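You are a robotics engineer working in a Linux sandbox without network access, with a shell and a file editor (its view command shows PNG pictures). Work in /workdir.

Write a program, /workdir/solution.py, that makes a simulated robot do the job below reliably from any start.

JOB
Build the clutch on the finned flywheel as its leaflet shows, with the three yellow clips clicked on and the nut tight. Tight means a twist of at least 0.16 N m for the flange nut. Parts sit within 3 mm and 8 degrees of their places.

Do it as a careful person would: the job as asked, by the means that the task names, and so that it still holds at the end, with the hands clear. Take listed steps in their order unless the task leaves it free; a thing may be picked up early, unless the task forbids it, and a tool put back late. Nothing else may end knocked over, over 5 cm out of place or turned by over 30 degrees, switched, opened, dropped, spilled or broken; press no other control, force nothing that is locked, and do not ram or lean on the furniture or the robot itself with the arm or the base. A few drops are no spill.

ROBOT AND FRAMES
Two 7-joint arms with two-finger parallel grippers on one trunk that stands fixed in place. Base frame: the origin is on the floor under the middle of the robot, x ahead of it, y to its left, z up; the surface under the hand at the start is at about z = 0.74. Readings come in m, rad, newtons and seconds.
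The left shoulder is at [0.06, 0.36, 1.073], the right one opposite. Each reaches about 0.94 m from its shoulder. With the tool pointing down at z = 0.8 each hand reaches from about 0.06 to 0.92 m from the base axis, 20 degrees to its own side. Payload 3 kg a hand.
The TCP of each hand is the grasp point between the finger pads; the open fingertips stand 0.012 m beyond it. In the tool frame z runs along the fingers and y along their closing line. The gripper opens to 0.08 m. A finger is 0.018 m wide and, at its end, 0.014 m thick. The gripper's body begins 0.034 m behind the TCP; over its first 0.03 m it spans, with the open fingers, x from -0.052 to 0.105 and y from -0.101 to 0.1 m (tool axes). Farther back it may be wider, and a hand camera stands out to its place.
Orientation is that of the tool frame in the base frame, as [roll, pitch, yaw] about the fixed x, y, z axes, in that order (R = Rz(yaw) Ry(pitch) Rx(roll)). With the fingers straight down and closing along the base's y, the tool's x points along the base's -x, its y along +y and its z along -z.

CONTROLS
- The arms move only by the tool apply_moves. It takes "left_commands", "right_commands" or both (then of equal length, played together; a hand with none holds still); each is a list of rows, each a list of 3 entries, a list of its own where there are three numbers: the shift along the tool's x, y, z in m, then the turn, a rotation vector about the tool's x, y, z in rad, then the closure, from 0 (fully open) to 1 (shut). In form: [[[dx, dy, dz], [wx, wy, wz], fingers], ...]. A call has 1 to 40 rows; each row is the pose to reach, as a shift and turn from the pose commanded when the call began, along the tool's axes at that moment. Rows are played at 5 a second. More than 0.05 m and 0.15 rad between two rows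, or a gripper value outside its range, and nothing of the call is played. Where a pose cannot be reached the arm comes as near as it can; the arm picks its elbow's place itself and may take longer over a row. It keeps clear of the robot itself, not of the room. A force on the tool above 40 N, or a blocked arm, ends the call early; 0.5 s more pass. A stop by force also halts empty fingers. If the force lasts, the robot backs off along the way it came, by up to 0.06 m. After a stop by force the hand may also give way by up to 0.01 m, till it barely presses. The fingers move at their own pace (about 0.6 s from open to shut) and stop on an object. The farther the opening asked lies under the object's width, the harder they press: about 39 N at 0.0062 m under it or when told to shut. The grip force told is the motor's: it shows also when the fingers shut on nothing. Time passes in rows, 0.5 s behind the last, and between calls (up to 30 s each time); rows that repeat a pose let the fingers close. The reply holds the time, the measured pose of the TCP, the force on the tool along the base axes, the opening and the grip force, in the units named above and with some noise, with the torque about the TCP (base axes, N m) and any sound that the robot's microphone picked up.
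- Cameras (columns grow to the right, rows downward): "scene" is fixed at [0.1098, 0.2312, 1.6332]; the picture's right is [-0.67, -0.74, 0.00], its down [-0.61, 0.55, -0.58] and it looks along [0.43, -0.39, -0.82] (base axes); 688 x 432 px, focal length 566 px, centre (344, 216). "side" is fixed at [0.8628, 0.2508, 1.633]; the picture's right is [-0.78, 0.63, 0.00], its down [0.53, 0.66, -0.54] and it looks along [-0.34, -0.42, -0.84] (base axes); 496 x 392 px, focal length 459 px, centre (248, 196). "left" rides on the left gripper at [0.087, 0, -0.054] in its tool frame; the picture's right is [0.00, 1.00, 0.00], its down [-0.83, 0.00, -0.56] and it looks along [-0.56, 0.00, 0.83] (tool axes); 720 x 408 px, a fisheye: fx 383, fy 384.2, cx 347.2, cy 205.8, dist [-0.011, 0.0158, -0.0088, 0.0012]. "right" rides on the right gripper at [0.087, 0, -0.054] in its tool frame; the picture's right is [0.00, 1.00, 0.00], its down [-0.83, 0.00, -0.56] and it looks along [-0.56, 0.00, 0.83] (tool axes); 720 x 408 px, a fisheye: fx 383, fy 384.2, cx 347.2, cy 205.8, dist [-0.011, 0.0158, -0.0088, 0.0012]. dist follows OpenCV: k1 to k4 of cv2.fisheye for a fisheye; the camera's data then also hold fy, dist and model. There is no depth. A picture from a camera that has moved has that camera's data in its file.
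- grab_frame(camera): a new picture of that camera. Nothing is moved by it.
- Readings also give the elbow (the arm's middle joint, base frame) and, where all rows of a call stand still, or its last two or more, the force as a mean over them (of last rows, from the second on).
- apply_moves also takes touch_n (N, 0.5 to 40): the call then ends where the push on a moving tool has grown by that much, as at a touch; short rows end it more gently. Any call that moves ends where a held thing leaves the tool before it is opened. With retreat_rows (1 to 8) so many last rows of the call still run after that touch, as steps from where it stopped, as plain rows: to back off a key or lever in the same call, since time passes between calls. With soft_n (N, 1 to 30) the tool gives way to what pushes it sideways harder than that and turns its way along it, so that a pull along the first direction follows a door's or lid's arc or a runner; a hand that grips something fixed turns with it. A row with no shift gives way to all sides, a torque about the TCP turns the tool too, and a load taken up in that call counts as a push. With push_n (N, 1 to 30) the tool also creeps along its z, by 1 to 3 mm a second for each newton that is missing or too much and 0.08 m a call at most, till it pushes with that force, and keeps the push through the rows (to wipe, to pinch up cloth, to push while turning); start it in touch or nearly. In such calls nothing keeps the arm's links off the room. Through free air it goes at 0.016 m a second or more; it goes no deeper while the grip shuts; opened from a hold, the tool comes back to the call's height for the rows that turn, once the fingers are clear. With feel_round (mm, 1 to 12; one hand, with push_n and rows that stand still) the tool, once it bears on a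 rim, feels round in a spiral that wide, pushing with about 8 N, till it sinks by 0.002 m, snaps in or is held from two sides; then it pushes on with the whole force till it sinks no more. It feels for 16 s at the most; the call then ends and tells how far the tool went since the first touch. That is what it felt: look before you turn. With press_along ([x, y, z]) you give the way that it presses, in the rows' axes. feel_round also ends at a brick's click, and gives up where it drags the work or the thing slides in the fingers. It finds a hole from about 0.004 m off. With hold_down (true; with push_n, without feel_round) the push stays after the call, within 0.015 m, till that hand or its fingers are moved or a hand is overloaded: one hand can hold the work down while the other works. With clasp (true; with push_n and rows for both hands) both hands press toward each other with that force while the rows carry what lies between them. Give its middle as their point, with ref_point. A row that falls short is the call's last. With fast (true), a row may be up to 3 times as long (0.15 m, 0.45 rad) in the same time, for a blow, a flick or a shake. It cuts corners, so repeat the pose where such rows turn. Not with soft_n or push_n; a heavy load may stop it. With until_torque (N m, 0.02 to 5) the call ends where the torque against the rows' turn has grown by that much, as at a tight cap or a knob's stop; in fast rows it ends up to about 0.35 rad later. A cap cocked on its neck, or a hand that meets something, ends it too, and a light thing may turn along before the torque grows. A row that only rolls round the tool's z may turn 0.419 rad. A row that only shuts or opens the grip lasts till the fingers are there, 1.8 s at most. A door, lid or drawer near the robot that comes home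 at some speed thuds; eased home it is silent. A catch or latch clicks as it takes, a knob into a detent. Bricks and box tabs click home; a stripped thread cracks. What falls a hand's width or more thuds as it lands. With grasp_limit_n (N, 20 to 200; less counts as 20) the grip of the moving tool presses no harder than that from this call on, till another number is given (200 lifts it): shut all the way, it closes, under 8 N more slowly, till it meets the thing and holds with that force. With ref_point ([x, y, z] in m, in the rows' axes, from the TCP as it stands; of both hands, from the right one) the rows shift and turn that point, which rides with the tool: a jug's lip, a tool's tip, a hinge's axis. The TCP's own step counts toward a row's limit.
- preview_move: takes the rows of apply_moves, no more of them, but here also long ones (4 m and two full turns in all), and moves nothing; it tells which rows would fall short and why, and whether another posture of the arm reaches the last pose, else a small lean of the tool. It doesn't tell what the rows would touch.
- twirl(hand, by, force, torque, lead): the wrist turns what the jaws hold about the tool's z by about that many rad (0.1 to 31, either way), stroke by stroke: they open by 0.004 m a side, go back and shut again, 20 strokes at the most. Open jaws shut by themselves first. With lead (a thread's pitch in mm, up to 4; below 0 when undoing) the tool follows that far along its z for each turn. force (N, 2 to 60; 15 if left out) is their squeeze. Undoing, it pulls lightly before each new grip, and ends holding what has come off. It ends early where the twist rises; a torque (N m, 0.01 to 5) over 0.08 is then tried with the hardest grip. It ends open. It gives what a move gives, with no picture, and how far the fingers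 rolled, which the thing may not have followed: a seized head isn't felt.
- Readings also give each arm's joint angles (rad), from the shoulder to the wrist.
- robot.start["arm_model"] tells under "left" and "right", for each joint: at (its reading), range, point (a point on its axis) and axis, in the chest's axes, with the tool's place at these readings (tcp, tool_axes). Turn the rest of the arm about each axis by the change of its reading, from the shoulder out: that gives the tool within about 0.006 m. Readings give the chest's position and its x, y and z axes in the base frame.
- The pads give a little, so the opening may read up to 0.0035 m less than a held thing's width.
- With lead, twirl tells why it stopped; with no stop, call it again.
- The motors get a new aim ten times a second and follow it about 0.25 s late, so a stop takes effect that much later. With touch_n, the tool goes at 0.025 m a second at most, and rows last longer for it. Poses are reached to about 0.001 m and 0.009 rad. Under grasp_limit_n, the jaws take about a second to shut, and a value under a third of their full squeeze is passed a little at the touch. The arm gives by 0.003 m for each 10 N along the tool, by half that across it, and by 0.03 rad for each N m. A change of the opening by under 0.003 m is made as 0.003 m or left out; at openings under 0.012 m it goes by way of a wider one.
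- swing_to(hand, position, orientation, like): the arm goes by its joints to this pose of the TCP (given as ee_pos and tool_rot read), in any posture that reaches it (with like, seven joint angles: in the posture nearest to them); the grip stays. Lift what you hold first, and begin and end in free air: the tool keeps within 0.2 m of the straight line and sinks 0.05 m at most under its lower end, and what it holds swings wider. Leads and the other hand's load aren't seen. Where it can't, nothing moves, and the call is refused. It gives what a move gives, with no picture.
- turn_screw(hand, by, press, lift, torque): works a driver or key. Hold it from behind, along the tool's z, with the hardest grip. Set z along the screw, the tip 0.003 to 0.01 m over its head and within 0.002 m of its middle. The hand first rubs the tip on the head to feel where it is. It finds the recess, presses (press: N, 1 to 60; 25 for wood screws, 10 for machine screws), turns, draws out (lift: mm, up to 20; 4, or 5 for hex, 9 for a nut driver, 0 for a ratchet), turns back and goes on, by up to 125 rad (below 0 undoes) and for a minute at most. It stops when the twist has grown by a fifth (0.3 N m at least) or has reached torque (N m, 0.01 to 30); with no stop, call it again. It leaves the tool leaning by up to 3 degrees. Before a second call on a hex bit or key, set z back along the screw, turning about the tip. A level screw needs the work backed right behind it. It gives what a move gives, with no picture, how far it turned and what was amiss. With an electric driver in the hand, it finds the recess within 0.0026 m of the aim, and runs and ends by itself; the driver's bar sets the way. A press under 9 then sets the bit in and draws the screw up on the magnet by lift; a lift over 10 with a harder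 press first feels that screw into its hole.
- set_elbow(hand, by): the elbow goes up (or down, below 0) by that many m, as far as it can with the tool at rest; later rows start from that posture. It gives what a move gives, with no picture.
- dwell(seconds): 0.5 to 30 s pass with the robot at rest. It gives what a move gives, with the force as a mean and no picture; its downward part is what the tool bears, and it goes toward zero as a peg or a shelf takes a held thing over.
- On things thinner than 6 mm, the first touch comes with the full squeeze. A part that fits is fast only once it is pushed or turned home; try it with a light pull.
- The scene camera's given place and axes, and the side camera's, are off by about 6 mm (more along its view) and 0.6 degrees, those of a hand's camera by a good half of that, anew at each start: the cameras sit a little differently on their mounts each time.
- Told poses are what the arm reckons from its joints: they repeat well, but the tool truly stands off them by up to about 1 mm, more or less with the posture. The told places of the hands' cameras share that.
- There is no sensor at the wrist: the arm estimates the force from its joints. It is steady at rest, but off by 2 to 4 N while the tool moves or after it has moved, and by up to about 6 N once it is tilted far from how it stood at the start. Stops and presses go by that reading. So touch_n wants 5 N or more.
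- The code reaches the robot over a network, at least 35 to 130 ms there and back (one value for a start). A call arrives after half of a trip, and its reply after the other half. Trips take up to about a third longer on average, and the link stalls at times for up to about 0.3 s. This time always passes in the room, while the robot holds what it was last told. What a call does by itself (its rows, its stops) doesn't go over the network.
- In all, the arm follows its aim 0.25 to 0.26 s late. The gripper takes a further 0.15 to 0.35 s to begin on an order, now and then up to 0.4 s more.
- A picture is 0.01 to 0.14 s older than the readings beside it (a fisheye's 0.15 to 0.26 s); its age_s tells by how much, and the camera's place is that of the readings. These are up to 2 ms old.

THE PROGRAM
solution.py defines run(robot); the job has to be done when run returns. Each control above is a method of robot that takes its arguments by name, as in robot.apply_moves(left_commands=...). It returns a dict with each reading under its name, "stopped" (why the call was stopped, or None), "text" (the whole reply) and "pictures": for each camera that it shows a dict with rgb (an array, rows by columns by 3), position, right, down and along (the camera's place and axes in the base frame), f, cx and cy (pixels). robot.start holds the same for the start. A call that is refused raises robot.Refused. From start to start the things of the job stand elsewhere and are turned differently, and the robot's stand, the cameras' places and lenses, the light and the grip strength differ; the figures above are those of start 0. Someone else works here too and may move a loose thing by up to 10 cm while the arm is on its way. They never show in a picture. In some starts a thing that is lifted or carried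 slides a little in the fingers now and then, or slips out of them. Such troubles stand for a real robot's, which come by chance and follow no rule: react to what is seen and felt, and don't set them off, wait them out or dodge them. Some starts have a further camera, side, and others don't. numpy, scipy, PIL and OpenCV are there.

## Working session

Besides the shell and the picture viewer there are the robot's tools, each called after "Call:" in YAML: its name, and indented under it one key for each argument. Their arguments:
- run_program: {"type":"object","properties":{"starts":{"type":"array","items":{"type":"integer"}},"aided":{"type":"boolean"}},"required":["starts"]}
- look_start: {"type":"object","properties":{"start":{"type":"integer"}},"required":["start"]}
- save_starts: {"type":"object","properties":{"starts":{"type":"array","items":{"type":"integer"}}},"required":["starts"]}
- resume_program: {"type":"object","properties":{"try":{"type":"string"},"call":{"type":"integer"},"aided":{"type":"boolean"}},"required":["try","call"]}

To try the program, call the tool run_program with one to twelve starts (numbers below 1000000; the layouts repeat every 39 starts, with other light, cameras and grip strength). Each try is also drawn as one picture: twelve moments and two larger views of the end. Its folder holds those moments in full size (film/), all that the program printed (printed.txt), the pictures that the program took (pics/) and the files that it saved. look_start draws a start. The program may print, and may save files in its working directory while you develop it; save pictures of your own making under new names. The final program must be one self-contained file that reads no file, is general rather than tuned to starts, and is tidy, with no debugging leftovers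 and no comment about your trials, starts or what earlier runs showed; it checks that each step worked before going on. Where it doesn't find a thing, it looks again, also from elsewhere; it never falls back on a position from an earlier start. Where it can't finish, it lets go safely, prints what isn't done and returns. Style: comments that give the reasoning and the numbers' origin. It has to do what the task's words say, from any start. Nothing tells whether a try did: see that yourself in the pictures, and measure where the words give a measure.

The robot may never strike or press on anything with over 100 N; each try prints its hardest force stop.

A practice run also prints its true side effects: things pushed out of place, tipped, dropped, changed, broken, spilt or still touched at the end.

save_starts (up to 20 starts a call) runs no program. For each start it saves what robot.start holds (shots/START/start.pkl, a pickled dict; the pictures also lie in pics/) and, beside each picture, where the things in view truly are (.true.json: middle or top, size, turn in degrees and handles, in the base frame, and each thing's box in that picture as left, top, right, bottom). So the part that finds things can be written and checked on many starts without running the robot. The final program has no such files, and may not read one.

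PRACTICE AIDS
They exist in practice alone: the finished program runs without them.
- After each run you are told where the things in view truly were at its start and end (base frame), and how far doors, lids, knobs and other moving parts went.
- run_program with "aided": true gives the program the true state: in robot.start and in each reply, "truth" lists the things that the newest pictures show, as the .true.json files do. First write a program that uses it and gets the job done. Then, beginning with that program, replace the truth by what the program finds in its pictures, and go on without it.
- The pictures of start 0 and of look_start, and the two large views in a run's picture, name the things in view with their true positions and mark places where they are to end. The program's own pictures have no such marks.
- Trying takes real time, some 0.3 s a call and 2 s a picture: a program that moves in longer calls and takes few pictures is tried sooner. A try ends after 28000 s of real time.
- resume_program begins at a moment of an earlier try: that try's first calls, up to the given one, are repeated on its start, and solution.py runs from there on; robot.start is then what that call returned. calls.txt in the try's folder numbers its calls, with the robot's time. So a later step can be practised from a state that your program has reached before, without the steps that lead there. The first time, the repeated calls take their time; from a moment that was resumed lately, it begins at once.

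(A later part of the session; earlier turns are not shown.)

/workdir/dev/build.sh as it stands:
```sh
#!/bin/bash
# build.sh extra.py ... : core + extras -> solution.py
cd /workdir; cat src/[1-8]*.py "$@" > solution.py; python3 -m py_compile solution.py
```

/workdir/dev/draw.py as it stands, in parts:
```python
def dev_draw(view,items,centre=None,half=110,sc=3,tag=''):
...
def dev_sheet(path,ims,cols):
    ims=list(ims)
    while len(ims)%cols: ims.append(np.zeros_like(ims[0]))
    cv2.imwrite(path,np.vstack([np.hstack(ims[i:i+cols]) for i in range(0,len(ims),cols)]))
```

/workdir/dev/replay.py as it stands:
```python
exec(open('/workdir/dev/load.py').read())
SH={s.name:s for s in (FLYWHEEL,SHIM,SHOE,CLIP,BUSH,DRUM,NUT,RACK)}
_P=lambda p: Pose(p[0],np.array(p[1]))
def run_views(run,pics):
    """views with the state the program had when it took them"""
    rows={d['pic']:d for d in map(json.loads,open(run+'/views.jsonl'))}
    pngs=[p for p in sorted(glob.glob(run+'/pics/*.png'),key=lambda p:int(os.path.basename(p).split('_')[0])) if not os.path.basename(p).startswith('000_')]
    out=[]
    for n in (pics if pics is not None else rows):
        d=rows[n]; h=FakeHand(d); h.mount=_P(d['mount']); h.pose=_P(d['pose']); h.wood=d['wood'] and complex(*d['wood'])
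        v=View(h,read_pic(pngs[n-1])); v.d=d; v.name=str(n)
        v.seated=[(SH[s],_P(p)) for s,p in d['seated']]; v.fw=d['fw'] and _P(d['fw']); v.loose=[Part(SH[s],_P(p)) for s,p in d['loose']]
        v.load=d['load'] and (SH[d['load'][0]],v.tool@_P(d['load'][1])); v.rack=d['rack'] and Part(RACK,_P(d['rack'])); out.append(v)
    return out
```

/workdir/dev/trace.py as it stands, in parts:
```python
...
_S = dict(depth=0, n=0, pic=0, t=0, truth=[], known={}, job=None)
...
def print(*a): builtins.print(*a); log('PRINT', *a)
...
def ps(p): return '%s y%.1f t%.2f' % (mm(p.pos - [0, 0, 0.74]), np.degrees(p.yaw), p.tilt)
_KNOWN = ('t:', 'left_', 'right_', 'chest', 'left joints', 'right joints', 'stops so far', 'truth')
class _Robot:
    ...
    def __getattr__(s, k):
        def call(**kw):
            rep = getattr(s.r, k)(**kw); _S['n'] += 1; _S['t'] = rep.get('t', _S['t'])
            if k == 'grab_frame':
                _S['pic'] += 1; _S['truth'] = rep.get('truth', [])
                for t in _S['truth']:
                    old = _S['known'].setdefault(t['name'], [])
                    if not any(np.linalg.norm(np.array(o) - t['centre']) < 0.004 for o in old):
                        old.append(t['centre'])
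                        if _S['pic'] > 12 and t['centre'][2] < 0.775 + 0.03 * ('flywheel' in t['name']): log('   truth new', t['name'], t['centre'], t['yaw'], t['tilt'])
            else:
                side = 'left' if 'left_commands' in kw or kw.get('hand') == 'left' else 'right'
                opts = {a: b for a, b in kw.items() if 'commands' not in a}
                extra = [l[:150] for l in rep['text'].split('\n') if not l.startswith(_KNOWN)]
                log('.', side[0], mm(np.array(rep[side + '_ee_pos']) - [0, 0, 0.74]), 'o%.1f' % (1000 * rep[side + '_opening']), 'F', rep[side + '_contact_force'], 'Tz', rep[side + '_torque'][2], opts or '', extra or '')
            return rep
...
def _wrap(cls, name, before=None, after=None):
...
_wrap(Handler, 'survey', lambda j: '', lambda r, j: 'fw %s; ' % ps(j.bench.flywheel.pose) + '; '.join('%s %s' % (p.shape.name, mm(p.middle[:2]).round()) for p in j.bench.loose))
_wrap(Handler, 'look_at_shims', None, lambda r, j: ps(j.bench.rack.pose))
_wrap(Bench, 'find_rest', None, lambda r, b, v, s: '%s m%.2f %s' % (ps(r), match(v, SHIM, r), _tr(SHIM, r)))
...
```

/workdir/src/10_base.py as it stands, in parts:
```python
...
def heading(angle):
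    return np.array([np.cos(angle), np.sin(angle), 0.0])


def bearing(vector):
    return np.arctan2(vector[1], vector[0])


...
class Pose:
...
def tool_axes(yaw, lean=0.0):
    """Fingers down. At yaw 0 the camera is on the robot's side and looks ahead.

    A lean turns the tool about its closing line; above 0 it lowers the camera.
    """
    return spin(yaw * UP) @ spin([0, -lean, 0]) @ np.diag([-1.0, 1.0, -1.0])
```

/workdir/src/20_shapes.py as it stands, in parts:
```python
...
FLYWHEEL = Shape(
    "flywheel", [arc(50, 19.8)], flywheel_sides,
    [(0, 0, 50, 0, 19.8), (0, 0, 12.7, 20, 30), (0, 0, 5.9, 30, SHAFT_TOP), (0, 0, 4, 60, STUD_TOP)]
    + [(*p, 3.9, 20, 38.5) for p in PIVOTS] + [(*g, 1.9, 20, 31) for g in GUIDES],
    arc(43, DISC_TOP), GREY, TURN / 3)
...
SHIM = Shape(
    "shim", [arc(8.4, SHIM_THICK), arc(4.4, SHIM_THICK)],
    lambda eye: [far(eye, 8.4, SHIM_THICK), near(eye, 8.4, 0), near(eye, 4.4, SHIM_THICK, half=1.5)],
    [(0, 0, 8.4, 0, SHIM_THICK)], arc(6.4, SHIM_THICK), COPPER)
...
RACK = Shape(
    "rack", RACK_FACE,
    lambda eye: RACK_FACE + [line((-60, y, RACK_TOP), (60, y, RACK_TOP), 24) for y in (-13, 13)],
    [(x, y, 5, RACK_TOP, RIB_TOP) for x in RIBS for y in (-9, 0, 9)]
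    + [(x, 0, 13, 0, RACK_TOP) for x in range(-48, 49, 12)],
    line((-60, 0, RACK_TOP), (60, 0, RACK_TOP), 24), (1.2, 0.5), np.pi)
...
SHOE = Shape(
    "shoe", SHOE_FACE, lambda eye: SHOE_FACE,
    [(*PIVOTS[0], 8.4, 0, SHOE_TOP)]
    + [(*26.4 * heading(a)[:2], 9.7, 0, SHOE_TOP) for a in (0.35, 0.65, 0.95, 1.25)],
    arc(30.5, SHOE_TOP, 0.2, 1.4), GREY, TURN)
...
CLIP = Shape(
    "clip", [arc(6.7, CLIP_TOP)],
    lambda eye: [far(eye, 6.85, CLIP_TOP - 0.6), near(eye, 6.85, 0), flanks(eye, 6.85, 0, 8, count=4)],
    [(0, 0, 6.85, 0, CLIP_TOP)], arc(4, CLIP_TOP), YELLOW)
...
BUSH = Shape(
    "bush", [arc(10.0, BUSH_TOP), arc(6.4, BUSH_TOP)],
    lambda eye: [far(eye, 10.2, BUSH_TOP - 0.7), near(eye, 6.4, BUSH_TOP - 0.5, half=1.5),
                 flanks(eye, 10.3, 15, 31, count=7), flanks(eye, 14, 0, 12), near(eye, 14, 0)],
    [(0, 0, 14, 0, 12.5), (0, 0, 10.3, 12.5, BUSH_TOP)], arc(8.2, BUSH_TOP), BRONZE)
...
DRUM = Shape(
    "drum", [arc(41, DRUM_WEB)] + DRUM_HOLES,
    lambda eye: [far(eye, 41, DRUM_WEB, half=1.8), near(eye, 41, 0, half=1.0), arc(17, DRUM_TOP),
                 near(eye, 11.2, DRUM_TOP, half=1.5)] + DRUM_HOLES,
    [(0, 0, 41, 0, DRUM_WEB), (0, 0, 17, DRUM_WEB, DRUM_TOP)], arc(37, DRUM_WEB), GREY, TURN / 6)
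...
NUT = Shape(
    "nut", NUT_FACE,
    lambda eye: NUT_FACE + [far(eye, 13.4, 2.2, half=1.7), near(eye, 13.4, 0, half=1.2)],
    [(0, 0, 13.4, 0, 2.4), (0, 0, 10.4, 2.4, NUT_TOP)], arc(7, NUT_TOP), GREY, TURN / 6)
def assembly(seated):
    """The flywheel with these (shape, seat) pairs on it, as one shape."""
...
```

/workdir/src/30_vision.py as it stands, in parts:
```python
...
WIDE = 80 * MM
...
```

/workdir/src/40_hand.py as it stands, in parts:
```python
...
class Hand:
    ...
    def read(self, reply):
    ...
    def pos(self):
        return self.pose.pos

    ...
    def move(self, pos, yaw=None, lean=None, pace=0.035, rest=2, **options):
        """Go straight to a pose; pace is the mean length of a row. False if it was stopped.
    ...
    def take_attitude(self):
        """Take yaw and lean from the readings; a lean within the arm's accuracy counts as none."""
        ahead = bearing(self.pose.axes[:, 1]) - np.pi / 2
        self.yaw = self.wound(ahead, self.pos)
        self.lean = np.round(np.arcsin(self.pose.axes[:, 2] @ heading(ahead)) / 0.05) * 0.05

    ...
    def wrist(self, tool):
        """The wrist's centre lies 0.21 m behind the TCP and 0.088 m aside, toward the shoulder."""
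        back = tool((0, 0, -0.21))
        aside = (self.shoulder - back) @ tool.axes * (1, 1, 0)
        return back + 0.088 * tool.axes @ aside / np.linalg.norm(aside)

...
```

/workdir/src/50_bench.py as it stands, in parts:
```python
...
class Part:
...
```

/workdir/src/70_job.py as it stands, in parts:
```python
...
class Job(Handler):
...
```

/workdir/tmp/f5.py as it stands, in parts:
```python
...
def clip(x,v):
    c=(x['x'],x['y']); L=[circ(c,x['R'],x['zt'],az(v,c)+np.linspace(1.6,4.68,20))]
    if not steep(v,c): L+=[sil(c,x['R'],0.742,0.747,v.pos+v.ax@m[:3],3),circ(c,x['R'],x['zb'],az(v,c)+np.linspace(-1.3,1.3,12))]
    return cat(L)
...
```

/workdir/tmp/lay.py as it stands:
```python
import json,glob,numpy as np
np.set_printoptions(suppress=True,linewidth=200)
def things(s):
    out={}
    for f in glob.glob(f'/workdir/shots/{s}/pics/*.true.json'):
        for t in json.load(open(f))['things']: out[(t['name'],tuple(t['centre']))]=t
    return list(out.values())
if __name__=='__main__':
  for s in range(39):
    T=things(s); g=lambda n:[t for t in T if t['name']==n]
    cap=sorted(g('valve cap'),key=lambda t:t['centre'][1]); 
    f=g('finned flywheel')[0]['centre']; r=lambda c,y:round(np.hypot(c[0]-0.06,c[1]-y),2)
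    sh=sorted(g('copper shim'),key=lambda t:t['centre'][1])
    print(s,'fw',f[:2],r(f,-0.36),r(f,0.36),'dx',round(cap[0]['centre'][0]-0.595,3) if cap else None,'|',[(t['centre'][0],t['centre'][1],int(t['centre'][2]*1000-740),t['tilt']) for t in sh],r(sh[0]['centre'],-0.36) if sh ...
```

```bash
cd /workdir; for r in 40 46; do echo == $r; grep -n -E "line_up ->|lower ->|PRINT|take shim|load shim" runs/022_start$r/log.txt | cut -c1-150 | awk '/load shim/{l=$0;next}{if(l&&/line_up|PRINT.*left/)print l; l=""; print}'; done | head -120
```

```text
== 40
66:  53    64   take shim [595.4  -5.6  15. ] y0.0 t0.00 right yaw 3.14 lean 0.00 feel 0
101:  78    88    load shim [ 0.5 -0.1 10.4] shift [-0.1 -0.   0. ] tilt 0.02 m0.96 TRUTH-est [ 0. -1. -0.] tilt 1
104:  79    90   line_up -> goal [643.2 -83.6  30.4] off [ 0.3  0.1 22.5]
106:  80    91   lower -> 3.8
107:  80    91  PRINT Setback 1: the shim did not go onto its pin.
119:  88   106  PRINT Setback 2: stopped in row 9 (right hand): the arm was blocked (forearm on something outside); the commanded pose is now the meas
177: 132   161   take shim [551.1 -99.6   0.1] y0.0 t0.00 right yaw 0.00 lean 0.00 feel 1
205: 152   182    load shim [ 0.1 -0.1 12.8] shift [-0.  0.  0.] tilt 0.02 m1.00 TRUTH-est [ 1. -1.  1.] tilt 0
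207: 152   182   line_up -> goal [643.  -83.5  32.8] off [ 0.3  0.2 22.7]
209: 153   184   lower -> 5.7
210: 153   184  PRINT Setback 3: the shim did not go onto its pin.
222: 161   200  PRINT Setback 4: stopped in row 10 (right hand): the arm was blocked; the commanded pose is now the measured one.
227: 163   204  PRINT Setback 5: stopped in row 4 (right hand): the arm was blocked (forearm on something outside); the commanded pose is now the meas
284: 207   259   take shim [550.4 -99.1   0.1] y0.0 t0.00 right yaw 0.00 lean 0.00 feel 1
294: 216   270    load shim [ 0.4 -0.1 12.8] shift [ 0.2 -0.1  0.2] tilt 0.02 m0.93 TRUTH-est [0. 0. 0.] tilt 1
297: 217   271  PRINT Setback 6: the shim has left the fingers.
301: 218   274  PRINT Setback 7: stopped in row 10 (right hand): the arm was blocked; the commanded pose is now the measured one.
306: 220   276  PRINT Setback 8: stopped in row 2 (right hand): the arm was blocked; the commanded pose is now the measured one.
311: 222   278  PRINT Setback 9: stopped in row 3 (right hand): the arm was blocked; the commanded pose is now the measured one.
316: 224   281  PRINT Setback 10: stopped in row 2 (right hand): the arm was blocked; the commanded pose is now the measured one.
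374: 269   334   take shim [542.5 -98.2   0.1] y0.0 t0.00 right yaw 0.00 lean 0.00 feel 1
403: 290   357    load shim [ 0.3 -0.1 12.9] shift [-0. -0.  0.] tilt 0.00 m0.89 TRUTH-est [-0. -0.  0.] tilt 180
405: 290   357   line_up -> goal [643.1 -83.6  32.9] off [ 0.1 -0.1 22.7]
407: 291   359   lower -> 5.6
408: 291   359  PRINT Setback 11: the shim did not go onto its pin.
472: 341   425   take shim [ 549.8 -100.4    0.1] y0.0 t0.00 right yaw 0.00 lean 0.00 feel 1
481: 349   436  PRINT Setback 12: the shim has left the fingers.
487: 352   441  PRINT Setback 13: stopped in row 10 (right hand): the arm was blocked; the commanded pose is now the measured one.
546: 397   496   take shim [549.9 -92.5   0.1] y0.0 t0.00 right yaw 0.00 lean 0.00 feel 1
557: 406   506    load shim [ 0.5 -0.2 12.8] shift [ 0.  -0.2  0.1] tilt 0.00 m0.93 TRUTH-est [0. 0. 1.] tilt 179
562: 409   510  PRINT Setback 14: the shim has left the fingers.
563: 409   510  PRINT Given up, as the shim has left the fingers. Not done: 3 x shim, 3 x shoe, 3 x clip, 1 x bush, 1 x drum, 1 x nut.
== 46
65:  52    65   take shim [601.8   7.7   6. ] y0.0 t0.00 right yaw 1.57 lean 0.00 feel 1
76:  61    76    load shim [ 0.9 -0.  12.2] shift [ 0.2 -0.   0.2] tilt 0.01 m1.00 TRUTH-est [0. 2. 0.] tilt 0
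82:  65    82  PRINT Setback 1: the shim has left the fingers.
88:  68    88  PRINT Setback 2: stopped in row 10 (right hand): the arm was blocked (forearm on something outside); the commanded pose is now the meas
141: 108   141   take shim [595.1  40.   14.5] y0.0 t0.00 right yaw -0.00 lean 0.00 feel 0
174: 133   167    load shim [-0.2 -0.   9.8] shift [-0. -0.  0.] tilt 0.01 m0.96 TRUTH-est [-0.  0.  1.] tilt 0
176: 133   167   line_up -> goal [ 652.6 -115.1   29.2] off [-0.1 -0.2 22.9]
178: 134   169   lower -> 2.5
179: 134   169  PRINT Setback 3: the shim did not go onto its pin.
193: 144   187  PRINT Setback 4: stopped in row 7 (right hand): the arm was blocked (forearm on something outside); the commanded pose is now the meas
198: 146   190  PRINT Setback 5: stopped in row 3 (right hand): the arm was blocked (forearm on something outside); the commanded pose is now the meas
203: 148   192  PRINT Setback 6: stopped in row 3 (right hand): the arm was blocked; the commanded pose is now the measured one.
260: 192   248   take shim [ 541.2 -179.8   -0.5] y0.0 t0.00 right yaw 0.26 lean 0.00 feel 1
298: 220   277    load shim [-0.3 -0.1 12.8] shift [-0. -0.  0.] tilt 0.02 m0.96 TRUTH-est [0. 0. 1.] tilt 1
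302: 222   279   line_up -> goal [ 652.4 -115.8   32.2] off [-0.5 -0.2 22.7]
304: 223   281   lower -> -0.2
320: 231   290   take shim [594.9  84.7  14.5] y0.0 t0.00 right yaw 1.57 lean 0.00 feel 1
347: 250   310    load shim [-0.  -0.1 12.7] shift [-0. -0.  0.] tilt 0.01 m0.96 TRUTH-est [1. 1. 0.] tilt 0
349: 250   310   line_up -> goal [ 609.3 -123.2   32.2] off [-0.1  0.3 22.5]
351: 251   312   lower -> 3.3
352: 251   312  PRINT Setback 7: the shim did not go onto its pin.
364: 259   326  PRINT Setback 8: stopped in row 7 (right hand): the force on the tool passed its limit at 62 N (the readings are from after the stop);
415: 299   376   take shim [ 539.8 -180.2   -0.5] y0.0 t0.00 right yaw 0.26 lean 0.00 feel 1
443: 320   398    load shim [-0.5 -0.  12.6] shift [-0.  0.  0.] tilt 0.01 m0.96 TRUTH-est [1. 1. 1.] tilt 1
445: 320   398   line_up -> goal [ 609.  -122.8   32. ] off [-0.2  0.2 22.6]
447: 321   400   lower -> 6.0
448: 321   400  PRINT Setback 9: the shim did not go onto its pin.
504: 365   460   take shim [ 540.6 -179.7   -0.5] y0.0 t0.00 right yaw 0.26 lean 0.00 feel 1
513: 373   471  PRINT Setback 10: the shim has left the fingers.
565: 414   524   take shim [ 543.6 -178.2   -0.5] y0.0 t0.00 right yaw 0.79 lean 0.00 feel 1
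598: 437   546    load shim [ 2.5  0.2 13.5] shift [0. 0. 0.] tilt 0.02 m0.48 TRUTH-est [ 6. -2.  2.] tilt 1
600: 437   546   line_up -> goal [ 611.4 -124.4   32.9] off [ 0.2  0.  22.1]
602: 438   548   lower -> 6.2
603: 438   548  PRINT Setback 11: the shim did not go onto its pin.
661: 483   609   take shim [ 545.  -177.6   -0.5] y0.0 t0.00 right yaw 0.79 lean 0.00 feel 1
688: 503   630    load shim [ 0.7 -0.  12.7] shift [-0.  0.  0.] tilt 0.01 m1.00 TRUTH-est [ 1. -0.  1.] tilt 0
690: 503   630   line_up -> goal [ 609.9 -123.3   32.1] off [ 0.   0.1 23.1]
692: 504   631   lower -> 6.1
693: 504   631  PRINT Setback 12: the shim did not go onto its pin.
751: 550   693   take shim [ 540.2 -179.1   -0.5] y0.0 t0.00 right yaw 0.79 lean 0.00 feel 1
763: 561   707    load shim [-0.6  0.1 12.6] shift [-0.6  0.1 -0.1] tilt 0.01 m1.00 TRUTH-est [1. 0. 2.] tilt 0
767: 563   710  PRINT Setback 13: the shim has left the fingers.
816: 601   759   take shim [ 547.8 -178.6   -0.5] y0.0 t0.00 right yaw 0.26 lean 0.00 feel 1
849: 624   782    load shim [-1.2 -0.  12.4] shift [-0.1 -0.   0. ] tilt 0.02 m1.00 TRUTH-est [ 0. -0.  0.] tilt 180
851: 624   782   line_up -> goal [ 608.3 -122.4   31.9] off [ 0.3  0.1 23.4]
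853: 625   783   lower -> 6.6
854: 625   783  PRINT Setback 14: the shim did not go onto its pin.
863: 632   796  PRINT Given up, as the shim did not go onto its pin. Not done: 2 x shim, 3 x shoe, 3 x clip, 1 x bush, 1 x drum, 1 x nut.
```

View /workdir/runs/022_start40/film.png

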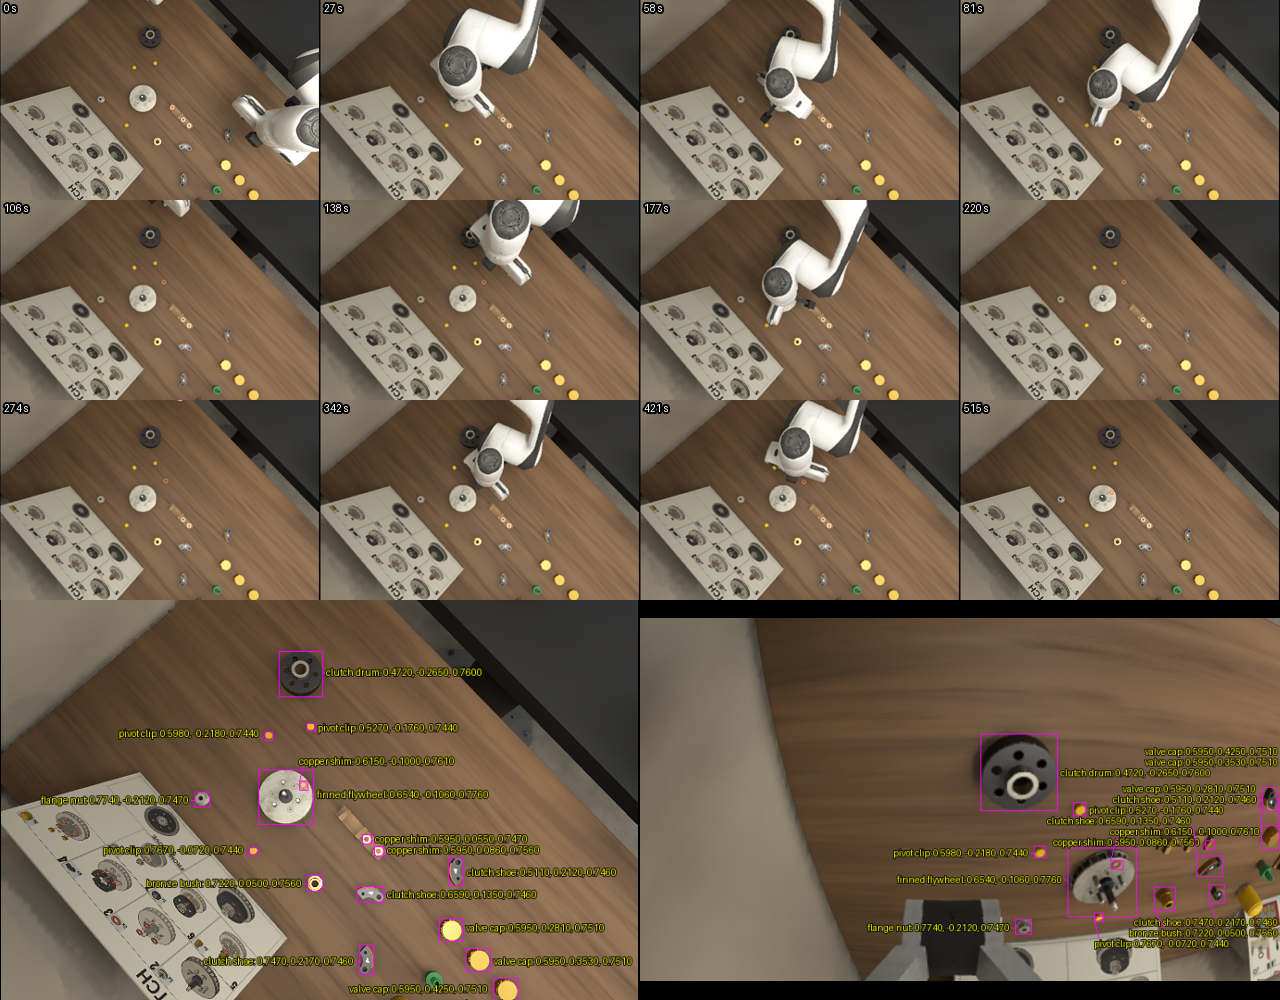

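```bash
cd /workdir; cat > tmp/h3.py <<'E'
exec(open('/workdir/dev/replay.py').read())
ims=[]
for run,pics in (('runs/022_start40',[22,25]),):
    for v in run_views(run,pics):
        ims.append(dev_draw(v,[(FLYWHEEL,v.fw),v.load],v.tool((0,0,0.02)),half=130,sc=3,tag=v.name))
dev_sheet('tmp/o.png',ims,2)
E
python3 tmp/h3.py; sed -n '284,301p;472,481p;546,562p' runs/022_start40/log.txt | cut -c1-220
```

```text
 207   259   take shim [550.4 -99.1   0.1] y0.0 t0.00 right yaw 0.00 lean 0.00 feel 1
 208   260    . r [550.6 -99.6  97.4] o24.4 F [-0.3, -0.5, -0.1] Tz -0.01  ['hardest press of base, trunk or arm so far: 107 N']
 209   262    . r [550.1 -98.6  42. ] o24.4 F [-1.0, 1.0, 0.1] Tz 0.09  ['hardest press of base, trunk or arm so far: 107 N']
 210   262    look -> pic 67 yaw 0.00 lean 0.00 elbow [ 0.25 -0.23  1.3 ]
 211   263    . r [551.1 -99.9  34.4] o24.4 F [-0.8, -0.6, 1.4] Tz -0.09  ['hardest press of base, trunk or arm so far: 107 N']
 212   264    . r [550.3 -99.2  14.9] o24.4 F [0.3, 0.1, 0.7] Tz 0.09 {'touch_n': 8} ['hardest press of base, trunk or arm so far: 107 N']
 213   266    . r [550.4 -98.9  12.6] o24.4 F [0.2, -3.0, 1.6] Tz -0.06 {'touch_n': 5} ['hardest press of base, trunk or arm so far: 107 N', "stopped in row 7 (right hand): the force on the tool changed by as much as was
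 214   268    . r [550.4 -98.9  12.6] o14.9 F [0.0, -2.6, 1.3] Tz -0.05  ['hardest press of base, trunk or arm so far: 107 N']
 215   270    . r [549.9 -99.2  27.7] o14.9 F [-1.0, 0.2, -2.2] Tz -0.17  ['hardest press of base, trunk or arm so far: 107 N']
 216   270    look -> pic 68 yaw -0.00 lean 0.00 elbow [ 0.26 -0.22  1.29]
 216   270    load shim [ 0.4 -0.1 12.8] shift [ 0.2 -0.1  0.2] tilt 0.02 m0.93 TRUTH-est [0. 0. 0.] tilt 1
 216   270   line_up 
 217   271    . r [549.2 -99.1  97.7] o0.0 F [0.0, -0.1, -2.2] Tz -0.18  ['hardest press of base, trunk or arm so far: 107 N', 'stopped in row 4 (right hand): the held thing left the tool; the commanded pose is now the m
 217   271  PRINT Setback 6: the shim has left the fingers.
 217   271  prepare 
 217   271   survey 
 218   274    . r [ 388.8 -302.1  249.8] o0.0 F [-0.2, -0.3, -0.6] Tz 0.01  ['the right forearm leant on something, up to 35 N', 'hardest press of base, trunk or arm so far: 107 N', 'stopped in row 10 (right hand): the a
 218   274  PRINT Setback 7: stopped in row 10 (right hand): the arm was blocked; the commanded pose is now the measured one.
 341   425   take shim [ 549.8 -100.4    0.1] y0.0 t0.00 right yaw 0.00 lean 0.00 feel 1
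 342   427    . r [ 550.6 -100.4   97. ] o23.4 F [-0.2, 0.0, 0.6] Tz -0.01  ['hardest press of base, trunk or arm so far: 107 N']
 343   428    . r [549.8 -99.8  41.9] o23.4 F [-0.9, -0.1, 2.2] Tz 0.02  ['hardest press of base, trunk or arm so far: 107 N']
 344   428    look -> pic 110 yaw 0.00 lean 0.00 elbow [ 0.25 -0.22  1.3 ]
 345   429    . r [ 549.3 -100.3   34.3] o23.4 F [0.7, 0.6, 0.6] Tz 0.03  ['hardest press of base, trunk or arm so far: 107 N']
 346   431    . r [ 549.5 -100.1   14.8] o23.4 F [-0.4, -0.2, 2.2] Tz 0.08 {'touch_n': 8} ['hardest press of base, trunk or arm so far: 107 N']
 347   433    . r [ 549.5 -100.    12.6] o23.8 F [-0.4, 1.3, 1.2] Tz 0.06 {'touch_n': 5} ['hardest press of base, trunk or arm so far: 107 N', "stopped in row 7 (right hand): the force on the tool changed by as much as w
 348   434    . r [ 549.5 -100.    12.6] o14.9 F [0.0, 1.4, 1.3] Tz 0.06  ['hardest press of base, trunk or arm so far: 107 N']
 349   436    . r [ 549.8 -101.    27. ] o0.0 F [-0.1, 0.3, -0.2] Tz -0.2  ['hardest press of base, trunk or arm so far: 107 N', 'stopped in row 5 (right hand): the held thing left the tool; the commanded pose is now the
 349   436  PRINT Setback 12: the shim has left the fingers.
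 397   496   take shim [549.9 -92.5   0.1] y0.0 t0.00 right yaw 0.00 lean 0.00 feel 1
 398   497    . r [550.7 -92.5  97.2] o24.1 F [0.7, 0.2, -0.4] Tz -0.1  ['hardest press of base, trunk or arm so far: 107 N']
 399   499    . r [549.8 -91.8  42. ] o24.1 F [0.5, 1.1, 1.6] Tz -0.1  ['hardest press of base, trunk or arm so far: 107 N']
 400   499    look -> pic 129 yaw 0.00 lean 0.00 elbow [ 0.25 -0.23  1.3 ]
 401   500    . r [549.2 -92.3  34.6] o24.1 F [0.6, -1.0, 2.5] Tz -0.09  ['hardest press of base, trunk or arm so far: 107 N']
 402   501    . r [549.3 -92.5  14.9] o24.1 F [-0.1, 0.0, 1.2] Tz 0.1 {'touch_n': 8} ['hardest press of base, trunk or arm so far: 107 N']
 403   503    . r [550.2 -91.8  12.7] o24.1 F [-1.0, 0.3, 1.2] Tz 0.07 {'touch_n': 5} ['hardest press of base, trunk or arm so far: 107 N', "stopped in row 8 (right hand): the force on the tool changed by as much as was 
 404   505    . r [550.3 -91.8  12.7] o14.9 F [-1.1, 0.3, 1.2] Tz 0.07  ['hardest press of base, trunk or arm so far: 107 N']
 405   506    . r [550.2 -92.1  27.3] o14.9 F [-0.1, 2.1, -0.8] Tz -0.13  ['hardest press of base, trunk or arm so far: 107 N']
 406   506        truth new copper shim [0.55, -0.092, 0.756] 67.0 179
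 406   506    look -> pic 130 yaw 0.00 lean -0.00 elbow [ 0.26 -0.22  1.29]
 406   506    load shim [ 0.5 -0.2 12.8] shift [ 0.  -0.2  0.1] tilt 0.00 m0.93 TRUTH-est [0. 0. 1.] tilt 179
 406   506   line_up 
 407   508    . r [550.6 -91.9  97.5] o14.9 F [-0.9, 1.1, -3.1] Tz -0.17  ['hardest press of base, trunk or arm so far: 107 N']
 408   509    . r [550.4 -92.4  97.9] o14.9 F [0.1, 0.3, -0.8] Tz -0.09  ['hardest press of base, trunk or arm so far: 107 N']
 409   510    . r [649.3 -97.2  97.6] o0.0 F [-1.6, 0.5, -0.5] Tz -0.06  ['hardest press of base, trunk or arm so far: 107 N', 'stopped in row 5 (right hand): the held thing left the tool; the commanded pose is now the m
 409   510  PRINT Setback 14: the shim has left the fingers.
```

View /workdir/tmp/o.png

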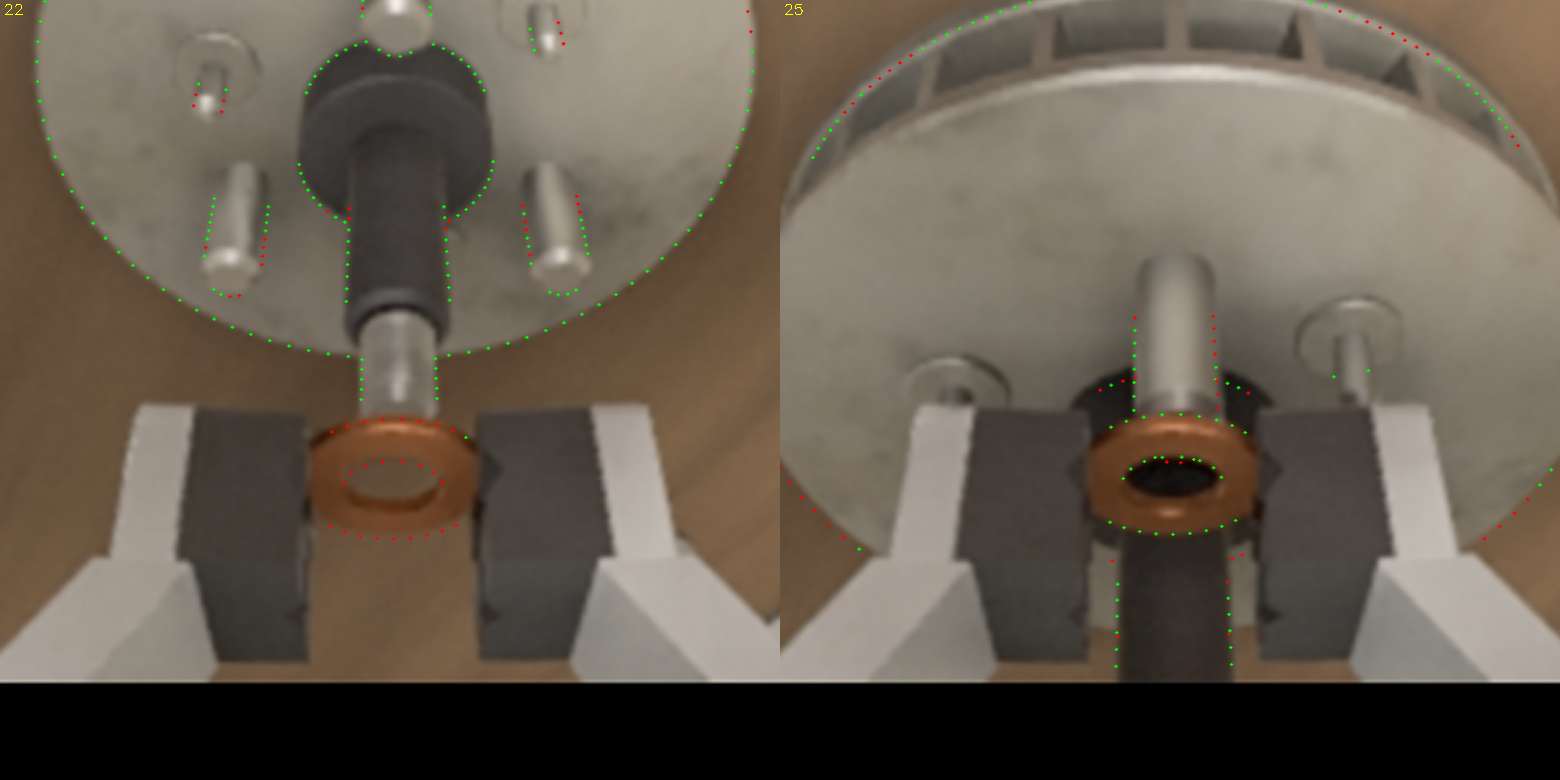

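```bash
cd /workdir; ls dev tmp | tr '\n' ' '; cat tmp/sw.py; python3 - <<'E'
import pickle,glob
f=glob.glob('/workdir/shots/*/start.pkl')[0]; d=pickle.load(open(f,'rb'))
import numpy as np; np.set_printoptions(suppress=True,precision=4)
for k,v in d['arm_model']['right'].items(): print(k,np.array(v))
E
python3 tmp/lay.py | head -45
```

```text
dev: build.sh draw.py exp10.py exp3.py exp4.py exp5.py exp6.py exp7.py exp8.py exp9.py explib.py explib2.py geo.py load.py mont.py replay.py res.py trace.py  tmp: a.png a.py f1.py f2.py f3.py f4.py f5.py f6.py f7.py g1.py g2.py g3.py g4.py g5.py g6.py h1.py h2.py h3.py lay.py layout.py m.png m0.png m1.png m2.png m3.png map40.pkl map46.pkl map48.pkl map52.pkl map55.pkl map57.pkl map58.pkl map60.pkl map63.pkl map66.pkl map68.pkl map74.pkl mount0.pkl o.png ov0.png ov1.png ov2.png ov3.png ov4.png overview.py reach.py s0.pkl spot0.pkl spot1.pkl sw.py x0.pkl x1.pkl import re,sys,numpy as np,pickle
st=pickle.load(open('/workdir/shots/0/start.pkl','rb')); m=st['arm_model']['right']
for k in ('at','point','axis','tcp'): print(k,np.round(m[k],3).tolist())
last=None
for l in open(sys.argv[1]):
    a=re.search(r'\. r \[([^\]]*)\]',l)
    if a: last=np.array(a.group(1).split(),float)/1000+[0,0,0.74]
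    if re.search(r'\. l \[',l): last=None
    a=re.search(r'pic (\d+) yaw (\S+) lean (\S+) elbow \[([^\]]*)\]',l)
    if a and last is not None and int(a.group(1))<60:
        e=np.array(a.group(4).split(),float); S=np.array([0.06,-0.36,1.073]); d=last-S; az=np.arctan2(d[1],d[0]); W=last+[0,0,0.21]-0.088*np.array([np.cos(az),np.sin(az),0])
        u=(W-S)/np.linalg.norm(W-S); n=np.array([-np.sin(az),np.cos(az),0]); up=np.cross(u,n); v=e-S
        print('%s:r%.2f y-az%.1f sw%.0f'%(a.group(1),np.hypot(*d[:2]),float(a.group(2))-az,np.degrees(np.arctan2(v@n,v@up))),end=' | ')
at [ 0.112  -0.3044  0.1328  2.6199  0.0548  0.825   0.2012]
range [[-2.8623  2.8623]
 [-1.7279  1.7279]
 [-2.8623  2.8623]
 [ 0.1047  3.0369]
 [-2.8623  2.8623]
 [-0.576   3.1241]
 [-3.6477  2.0769]]
point [[ 0.06   -0.36    0.    ]
 [ 0.06   -0.36    0.    ]
 [-0.0341 -0.3706  0.3015]
 [ 0.0422 -0.351   0.326 ]
 [ 0.3722 -0.2788  0.1257]
 [ 0.3722 -0.2788  0.1257]
 [ 0.4584 -0.2612  0.0186]]
axis [[ 0.      0.      1.    ]
 [-0.1118  0.9937  0.    ]
 [-0.2978 -0.0335  0.954 ]
 [-0.2364  0.9708 -0.0397]
 [ 0.7192  0.1474 -0.679 ]
 [-0.2003  0.9797  0.0005]
 [-0.0008  0.0003 -1.    ]]
slides [False False False False False False False]
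tcp [ 0.4583 -0.2611 -0.0814]
tool_axes [[-1.     -0.0005  0.0008]
 [-0.0005  1.      0.0003]
 [-0.0008  0.0003 -1.    ]]
0 fw [0.431, -0.136] 0.43 0.62 dx 0.0 | [(0.594, 0.01, 7, 0), (0.591, 0.052, 11, 35), (0.595, 0.086, 16, 0)] 0.65 0.6
1 fw [0.654, -0.106] 0.65 0.75 dx 0.0 | [(0.595, -0.006, 16, 0), (0.595, 0.055, 7, 0), (0.595, 0.086, 16, 0)] 0.64 0.6
2 fw [0.468, -0.159] 0.45 0.66 dx 0.0 | [(0.595, -0.006, 16, 0), (0.595, 0.04, 16, 0), (0.595, 0.086, 16, 0)] 0.64 0.6
3 fw [0.636, -0.13] 0.62 0.76 dx 0.0 | [(0.595, -0.006, 16, 0), (0.595, 0.04, 16, 0), (0.595, 0.086, 16, 0)] 0.64 0.6
4 fw [0.629, -0.13] 0.61 0.75 dx 0.0 | [(0.595, -0.006, 16, 0), (0.595, 0.04, 16, 0), (0.595, 0.086, 16, 0)] 0.64 0.6
5 fw [0.611, -0.135] 0.6 0.74 dx 0.0 | [(0.595, -0.006, 16, 0), (0.597, 0.04, 16, 0), (0.595, 0.086, 16, 0)] 0.64 0.6
6 fw [0.628, -0.127] 0.61 0.75 dx 0.0 | [(0.595, -0.006, 16, 0), (0.6, 0.04, 16, 0), (0.595, 0.086, 16, 0)] 0.64 0.6
7 fw [0.633, -0.13] 0.62 0.75 dx 0.0 | [(0.601, 0.009, 7, 0), (0.595, 0.04, 16, 0), (0.595, 0.086, 16, 0)] 0.65 0.6
8 fw [0.575, -0.166] 0.55 0.74 dx 0.0 | [(0.598, -0.056, 16, 0), (0.591, 0.004, 7, 0), (0.595, 0.036, 16, 0)] 0.62 0.63
9 fw [0.784, -0.006] 0.81 0.81 dx 0.05 | [(0.645, -0.006, 16, 0), (0.645, 0.04, 16, 0), (0.645, 0.086, 16, 0)] 0.68 0.65
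10 fw [0.643, -0.252] 0.59 0.85 dx 0.0 | [(0.59, -0.105, 16, 0), (0.6, -0.041, 7, 0), (0.595, -0.014, 16, 0)] 0.59 0.65
11 fw [0.719, -0.23] 0.67 0.88 dx 0.05 | [(0.645, -0.056, 16, 0), (0.645, -0.01, 16, 0), (0.644, 0.021, 7, 0)] 0.66 0.68
12 fw [0.679, -0.15] 0.65 0.8 dx 0.05 | [(0.645, -0.006, 16, 0), (0.645, 0.04, 16, 0), (0.645, 0.086, 16, 0)] 0.68 0.65
13 fw [0.487, -0.302] 0.43 0.79 dx 0.05 | [(0.65, 0.006, 11, 35), (0.645, 0.04, 16, 0), (0.645, 0.086, 16, 0)] 0.69 0.65
14 fw [0.548, -0.263] 0.5 0.79 dx 0.05 | [(0.645, -0.106, 16, 0), (0.645, -0.06, 16, 0), (0.645, -0.014, 16, 0)] 0.64 0.69
15 fw [0.459, -0.076] 0.49 0.59 dx 0.0 | [(0.595, -0.006, 16, 0), (0.595, 0.04, 16, 0), (0.595, 0.086, 16, 0)] 0.64 0.6
16 fw [0.624, -0.105] 0.62 0.73 dx 0.1 | [(0.696, 0.009, 7, 0), (0.697, 0.054, 7, 0), (0.695, 0.086, 16, 0)] 0.74 0.69
17 fw [0.58, -0.146] 0.56 0.73 dx 0.05 | [(0.645, -0.006, 16, 0), (0.645, 0.04, 16, 0), (0.645, 0.086, 16, 0)] 0.68 0.65
18 fw [0.564, -0.082] 0.58 0.67 dx 0.1 | [(0.695, -0.006, 16, 0), (0.691, 0.029, 11, 35), (0.695, 0.086, 16, 0)] 0.73 0.69
19 fw [0.751, 0.176] 0.87 0.72 dx 0.0 | [(0.599, 0.008, 7, 0), (0.595, 0.04, 16, 0), (0.595, 0.086, 16, 0)] 0.65 0.6
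20 fw [0.734, 0.008] 0.77 0.76 dx 0.0 | [(0.595, -0.006, 16, 0), (0.595, 0.04, 16, 0), (0.595, 0.086, 16, 0)] 0.64 0.6
21 fw [0.729, -0.16] 0.7 0.85 dx 0.05 | [(0.645, -0.006, 16, 0), (0.645, 0.04, 16, 0), (0.645, 0.086, 16, 0)] 0.68 0.65
22 fw [0.748, -0.07] 0.75 0.81 dx 0.0 | [(0.596, -0.006, 16, 0), (0.595, 0.039, 16, 0), (0.595, 0.086, 16, 0)] 0.64 0.6
23 fw [0.551, -0.202] 0.52 0.75 dx 0.05 | [(0.645, -0.056, 16, 0), (0.645, -0.01, 16, 0), (0.645, 0.036, 16, 0)] 0.66 0.67
24 fw [0.705, -0.188] 0.67 0.85 dx 0.1 | [(0.695, -0.006, 16, 0), (0.695, 0.04, 16, 0), (0.695, 0.086, 16, 0)] 0.73 0.69
25 fw [0.574, -0.29] 0.52 0.83 dx 0.05 | [(0.645, -0.056, 16, 0), (0.645, -0.01, 16, 0), (0.645, 0.036, 16, 0)] 0.66 0.67
26 fw [0.739, -0.159] 0.71 0.85 dx 0.0 | [(0.595, -0.006, 16, 0), (0.595, 0.04, 16, 0), (0.595, 0.086, 16, 0)] 0.64 0.6
27 fw [0.667, -0.178] 0.63 0.81 dx 0.1 | [(0.695, -0.056, 16, 0), (0.695, -0.01, 16, 0), (0.695, 0.036, 16, 0)] 0.7 0.71
28 fw [0.638, -0.116] 0.63 0.75 dx 0.05 | [(0.645, -0.006, 16, 0), (0.645, 0.04, 16, 0), (0.645, 0.086, 16, 0)] 0.68 0.65
29 fw [0.651, -0.15] 0.63 0.78 dx 0.0 | [(0.595, -0.006, 16, 0), (0.592, 0.052, 11, 34), (0.589, 0.087, 16, 0)] 0.64 0.6
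30 fw [0.681, -0.137] 0.66 0.8 dx 0.0 | [(0.595, -0.006, 16, 0), (0.595, 0.04, 16, 0), (0.595, 0.086, 16, 0)] 0.64 0.6
31 fw [0.535, -0.126] 0.53 0.68 dx 0.0 | [(0.595, -0.006, 16, 0), (0.595, 0.04, 16, 0), (0.595, 0.086, 16, 0)] 0.64 0.6
32 fw [0.66, -0.128] 0.64 0.77 dx 0.0 | [(0.595, -0.006, 16, 0), (0.595, 0.04, 16, 0), (0.595, 0.086, 16, 0)] 0.64 0.6
33 fw [0.446, -0.098] 0.47 0.6 dx 0.0 | [(0.595, -0.006, 16, 0), (0.595, 0.04, 16, 0), (0.595, 0.086, 16, 0)] 0.64 0.6
34 fw [0.491, -0.025] 0.55 0.58 dx 0.0 | [(0.595, -0.006, 16, 0), (0.595, 0.04, 16, 0), (0.595, 0.086, 16, 0)] 0.64 0.6
35 fw [0.64, -0.267] 0.59 0.85 dx None | [(0.745, -0.056, 16, 0), (0.745, -0.01, 16, 0), (0.745, 0.036, 16, 0)] 0.75 0.76
36 fw [0.634, -0.139] 0.62 0.76 dx 0.1 | [(0.695, -0.006, 16, 0), (0.695, 0.04, 16, 0), (0.693, 0.063, 7, 0)] 0.73 0.7
37 fw [0.425, -0.024] 0.5 0.53 dx 0.0 | [(0.595, -0.006, 16, 0), (0.595, 0.04, 16, 0), (0.595, 0.086, 16, 0)] 0.64 0.6
38 fw [0.456, -0.062] 0.5 0.58 dx 0.0 | [(0.59, 0.008, 7, 0), (0.595, 0.04, 16, 0), (0.595, 0.086, 16, 0)] 0.65 0.6
```

```bash
cd /workdir; cat dev/res.py | head -40; cat dev/exp10.py | head -50
```

```text
class Shim:
    def __init__(s,r,start): s.r=r; s.start=start
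    def __getattr__(s,k): return getattr(s.r,k)
def resume(robot):
    np.set_printoptions(suppress=True,linewidth=200)
    R=Shim(robot,pickle.load(open('/workdir/shots/0/start.pkl','rb')))
    L=Hand(R,'left'); A=Hand(R,'right'); rep=robot.dwell(seconds=0.5)
    for h in (L,A): h.read(rep); h.take_attitude(); h.closure=float(np.clip(1-h.opening/WIDE,0,1))
    told=Pose([0.08669987060296724, -0.00030343208774613606, -0.053800189278448096],np.array([[0.00043537593421573564, -0.8280908347683723, -0.5605937743325521], [0.9999997532860339, 0.0006695577216602955, -0.00021241546250606869], [0.0005512491879834019, -0.560593543545658, 0.8280909219761167]]))
    mount=Pose([0.08924676175052813, 0.003331787269193021, -0.053822301411500816],np.array([[-0.0033869668137444632, -0.8285226049318272, -0.5599453737399588], [0.9999842156078148, -0.005316411762258917, 0.0018177736925061214], [-0.004482966766065308, -0.5599303786034059, 0.8285275337163038]]))
    pic=robot.grab_frame(camera='right')['pictures']['right']; new=A.pose.inverse()@camera_pose(pic); print('told now',new.pos,{k:v for k,v in pic.items() if k!='rgb'})
    A.told_mount=new; A.mount=new@told.inverse()@mount
    return L,A

def run(robot):
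    np.set_printoptions(suppress=True,linewidth=200)
    L,A=Hand(robot,'left'),Hand(robot,'right'); T=[0]
    rd=A.read
    def read(rep): rd(rep); T[0]=rep['t']
    A.read=read
    def say(tag):
        W=A.wrist(A.pose); S=A.shoulder; u=(W-S)/np.linalg.norm(W-S); n=heading(bearing(u)+np.pi/2); v=A.elbow-S
        print(tag,'t%.1f'%T[0],(A.pos*1000).round(1),'yaw %.2f sw %.0f'%(A.yaw,np.degrees(np.arctan2(v@n,v@np.cross(u,n)))),A.joints.round(2),A.stopped or '')
    def roll(a,step=0.4,dz=0):
        n=int(np.ceil(abs(a)/step)); A.play([((0,0,dz*i/n),(0,0,-a*i/n)) for i in range(1,n+1)]); A.take_attitude(); A.lean=0.0
    L.move(np.array([0.33,0.38,1.05]))
    A.move(np.array([0.63,-0.13,0.87])); say('start')
    roll(3.4); say('roll+'); roll(-4.8); say('roll-'); roll(4.8,0.11*1.2); say('slow roll+'); roll(-4.8,0.35,0.001); say('roll- dz'); roll(4.8); say('roll+')
    A.move(np.array([0.48,-0.1,0.87])); say('in'); A.move(np.array([0.55,0.1,0.87])); say('left'); A.move(np.array([0.7,-0.1,0.87])); say('out')
    A.read(robot.set_elbow(hand='right',by=0.2)); say('elbow up')
    roll(-3.2); say('roll-')
    for i in range(2):
        for p in ((0.4,-0.2),(0.45,0.15),(0.7,-0.05),(0.72,-0.3)):
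            A.move(np.array([*p,0.87])); say('mv')
    A.read(robot.set_elbow(hand='right',by=0.2)); say('elbow up')
    A.read(robot.set_elbow(hand='right',by=0.2)); say('elbow up')
    A.move(np.array([0.5,-0.15,0.87])); say('mv'); A.move(np.array([0.52,-0.15,0.87]),2.0); say('mixed')
    A.read(robot.set_elbow(hand='right',by=0.2)); say('elbow up'); A.move(np.array([0.7,-0.15,0.87])); say('mv')
    print(list(robot.dwell(seconds=0.5).keys()))
```

```bash
cd /workdir; cat > dev/resume.py <<'E'


# ---- restoring the job's state in a resumed try (set RUN, CALL before) ----
import pickle, glob, os
class _Start:
    def __init__(s, r, start): s.r = r; s.start = start
    def __getattr__(s, k): return getattr(s.r, k)
def restore(robot, run, call):
    SH = {s.name: s for s in (FLYWHEEL, SHIM, SHOE, CLIP, BUSH, DRUM, NUT, RACK)}; P = lambda p: Pose(p[0], np.array(p[1]))
    job = Job(_Start(robot, pickle.load(open('/workdir/shots/0/start.pkl', 'rb'))))
    rows = [json.loads(l) for l in open('/workdir/runs/%s/views.jsonl' % run)]
    before = [d for d in rows if d['call'] <= call]; d = next((d for d in rows if d['call'] > call), rows[-1])
    rep = robot.dwell(seconds=0.5); b = job.bench
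    for h in job.hands:
        h.read(rep); h.take_attitude(); h.closure = float(np.clip(1 - h.opening / WIDE, 0, 1))
        m = [e for e in before + [d] if e['side'] == h.side][-1]; h.mount, h.told_mount = P(m['mount']), P(m['told'])
        w = [e['wood'] for e in rows if e['side'] == h.side and e['wood']]; h.wood = complex(*w[0]) if w else None
    b.level = d['level']; b.seated = [(SH[s], P(p)) for s, p in d['seated']]; b.flywheel = Part(assembly(b.seated), P(d['fw']))
    b.loose = [Part(SH[s], P(p)) for s, p in d['loose']]; b.rack = d['rack'] and Part(RACK, P(d['rack']))
    f = '/workdir/runs/%s/map.npz' % run
    if os.path.exists(f): z = np.load(f); b.fixtures, b.bare = z['fixtures'], z['bare']
    job.worker = job.hands[d['side'] == 'right']; job.calibrated = [job.worker]
    return job
E
python3 - <<'E'
p='/workdir/dev/trace.py'; s=open(p).read()
s=s.replace("'Tz', rep[side + '_torque'][2], opts","'Tz', rep[side + '_torque'][2], 'e%d' % (1000 * rep[side + '_elbow'][1]), opts")
s=s.replace("_KNOWN = ('t:',","_KNOWN = ('hardest press', 't:',")
s=s.replace("_wrap(Handler, 'look_at_shims'","_wrap(Bench, 'map_out', None, lambda r, b, v: np.savez('map.npz', fixtures=b.fixtures, bare=b.bare))\n_wrap(Handler, 'look_at_shims'")
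s=s.replace("extra = [l[:150]","extra = [l[:110]")
open(p,'w').write(s)
E
cat > tmp/e1.py <<'E'

def run(robot):
    robot=_Robot(robot); job=restore(robot,'022_start40',87); A=job.hands[1]
    def say(tag):
        W=A.wrist(A.pose); S=A.shoulder; u=(W-S)/np.linalg.norm(W-S); n=heading(bearing(u)+np.pi/2); v=A.elbow-S
        print(tag,'t%.1f'%_S['t'],(A.pos*1000).round(),'yaw %.2f sw %.0f'%(A.yaw,np.degrees(np.arctan2(v@n,v@np.cross(u,n)))),A.elbow.round(3),A.joints.round(2),A.stopped or '')
    say('start'); p0=A.pos.copy(); y0=A.yaw; p1=np.array([0.33,-0.38,1.05])
    for s in np.linspace(0.1,1,10):
        A.move(p0+s*(p1-p0),y0*(1-s),rest=0); say('%.1f'%s)
        if A.elbow[1]<-0.42: break
    def swing(pos,yaw):
        like=[float(bearing(pos-A.shoulder)),0.2,0,2.2,0,0.8,float(bearing(pos-A.shoulder)-yaw)]
        A.read(robot.swing_to(hand='right',position=list(map(float,pos)),orientation=list(map(float,Rotation.from_matrix(tool_axes(yaw)).as_euler('xyz'))),like=like)); A.take_attitude(); say('swing')
    swing(np.array([0.55,-0.1,0.9]),0.5); swing(np.array([0.55,-0.1,0.9]),3.0); swing(np.array([0.65,0.0,0.9]),-1.0); swing(np.array([0.4,-0.36,1.05]),0.0)
    A.move(np.array([0.55,-0.1,0.87]),0.5); say('mv')
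    A.move(np.array([0.55,-0.1,0.77]),0.5); say('down')
    A.move(np.array([0.55,-0.1,0.87]),0.5); say('up')
    A.move(np.array([0.55,-0.1,0.77]),0.5,pace=0.004,touch_n=8); say('down touch')
    A.move(np.array([0.55,-0.1,0.87]),0.5); say('up')
E
dev/build.sh dev/trace.py dev/resume.py tmp/e1.py
```

```text
(no output)
```

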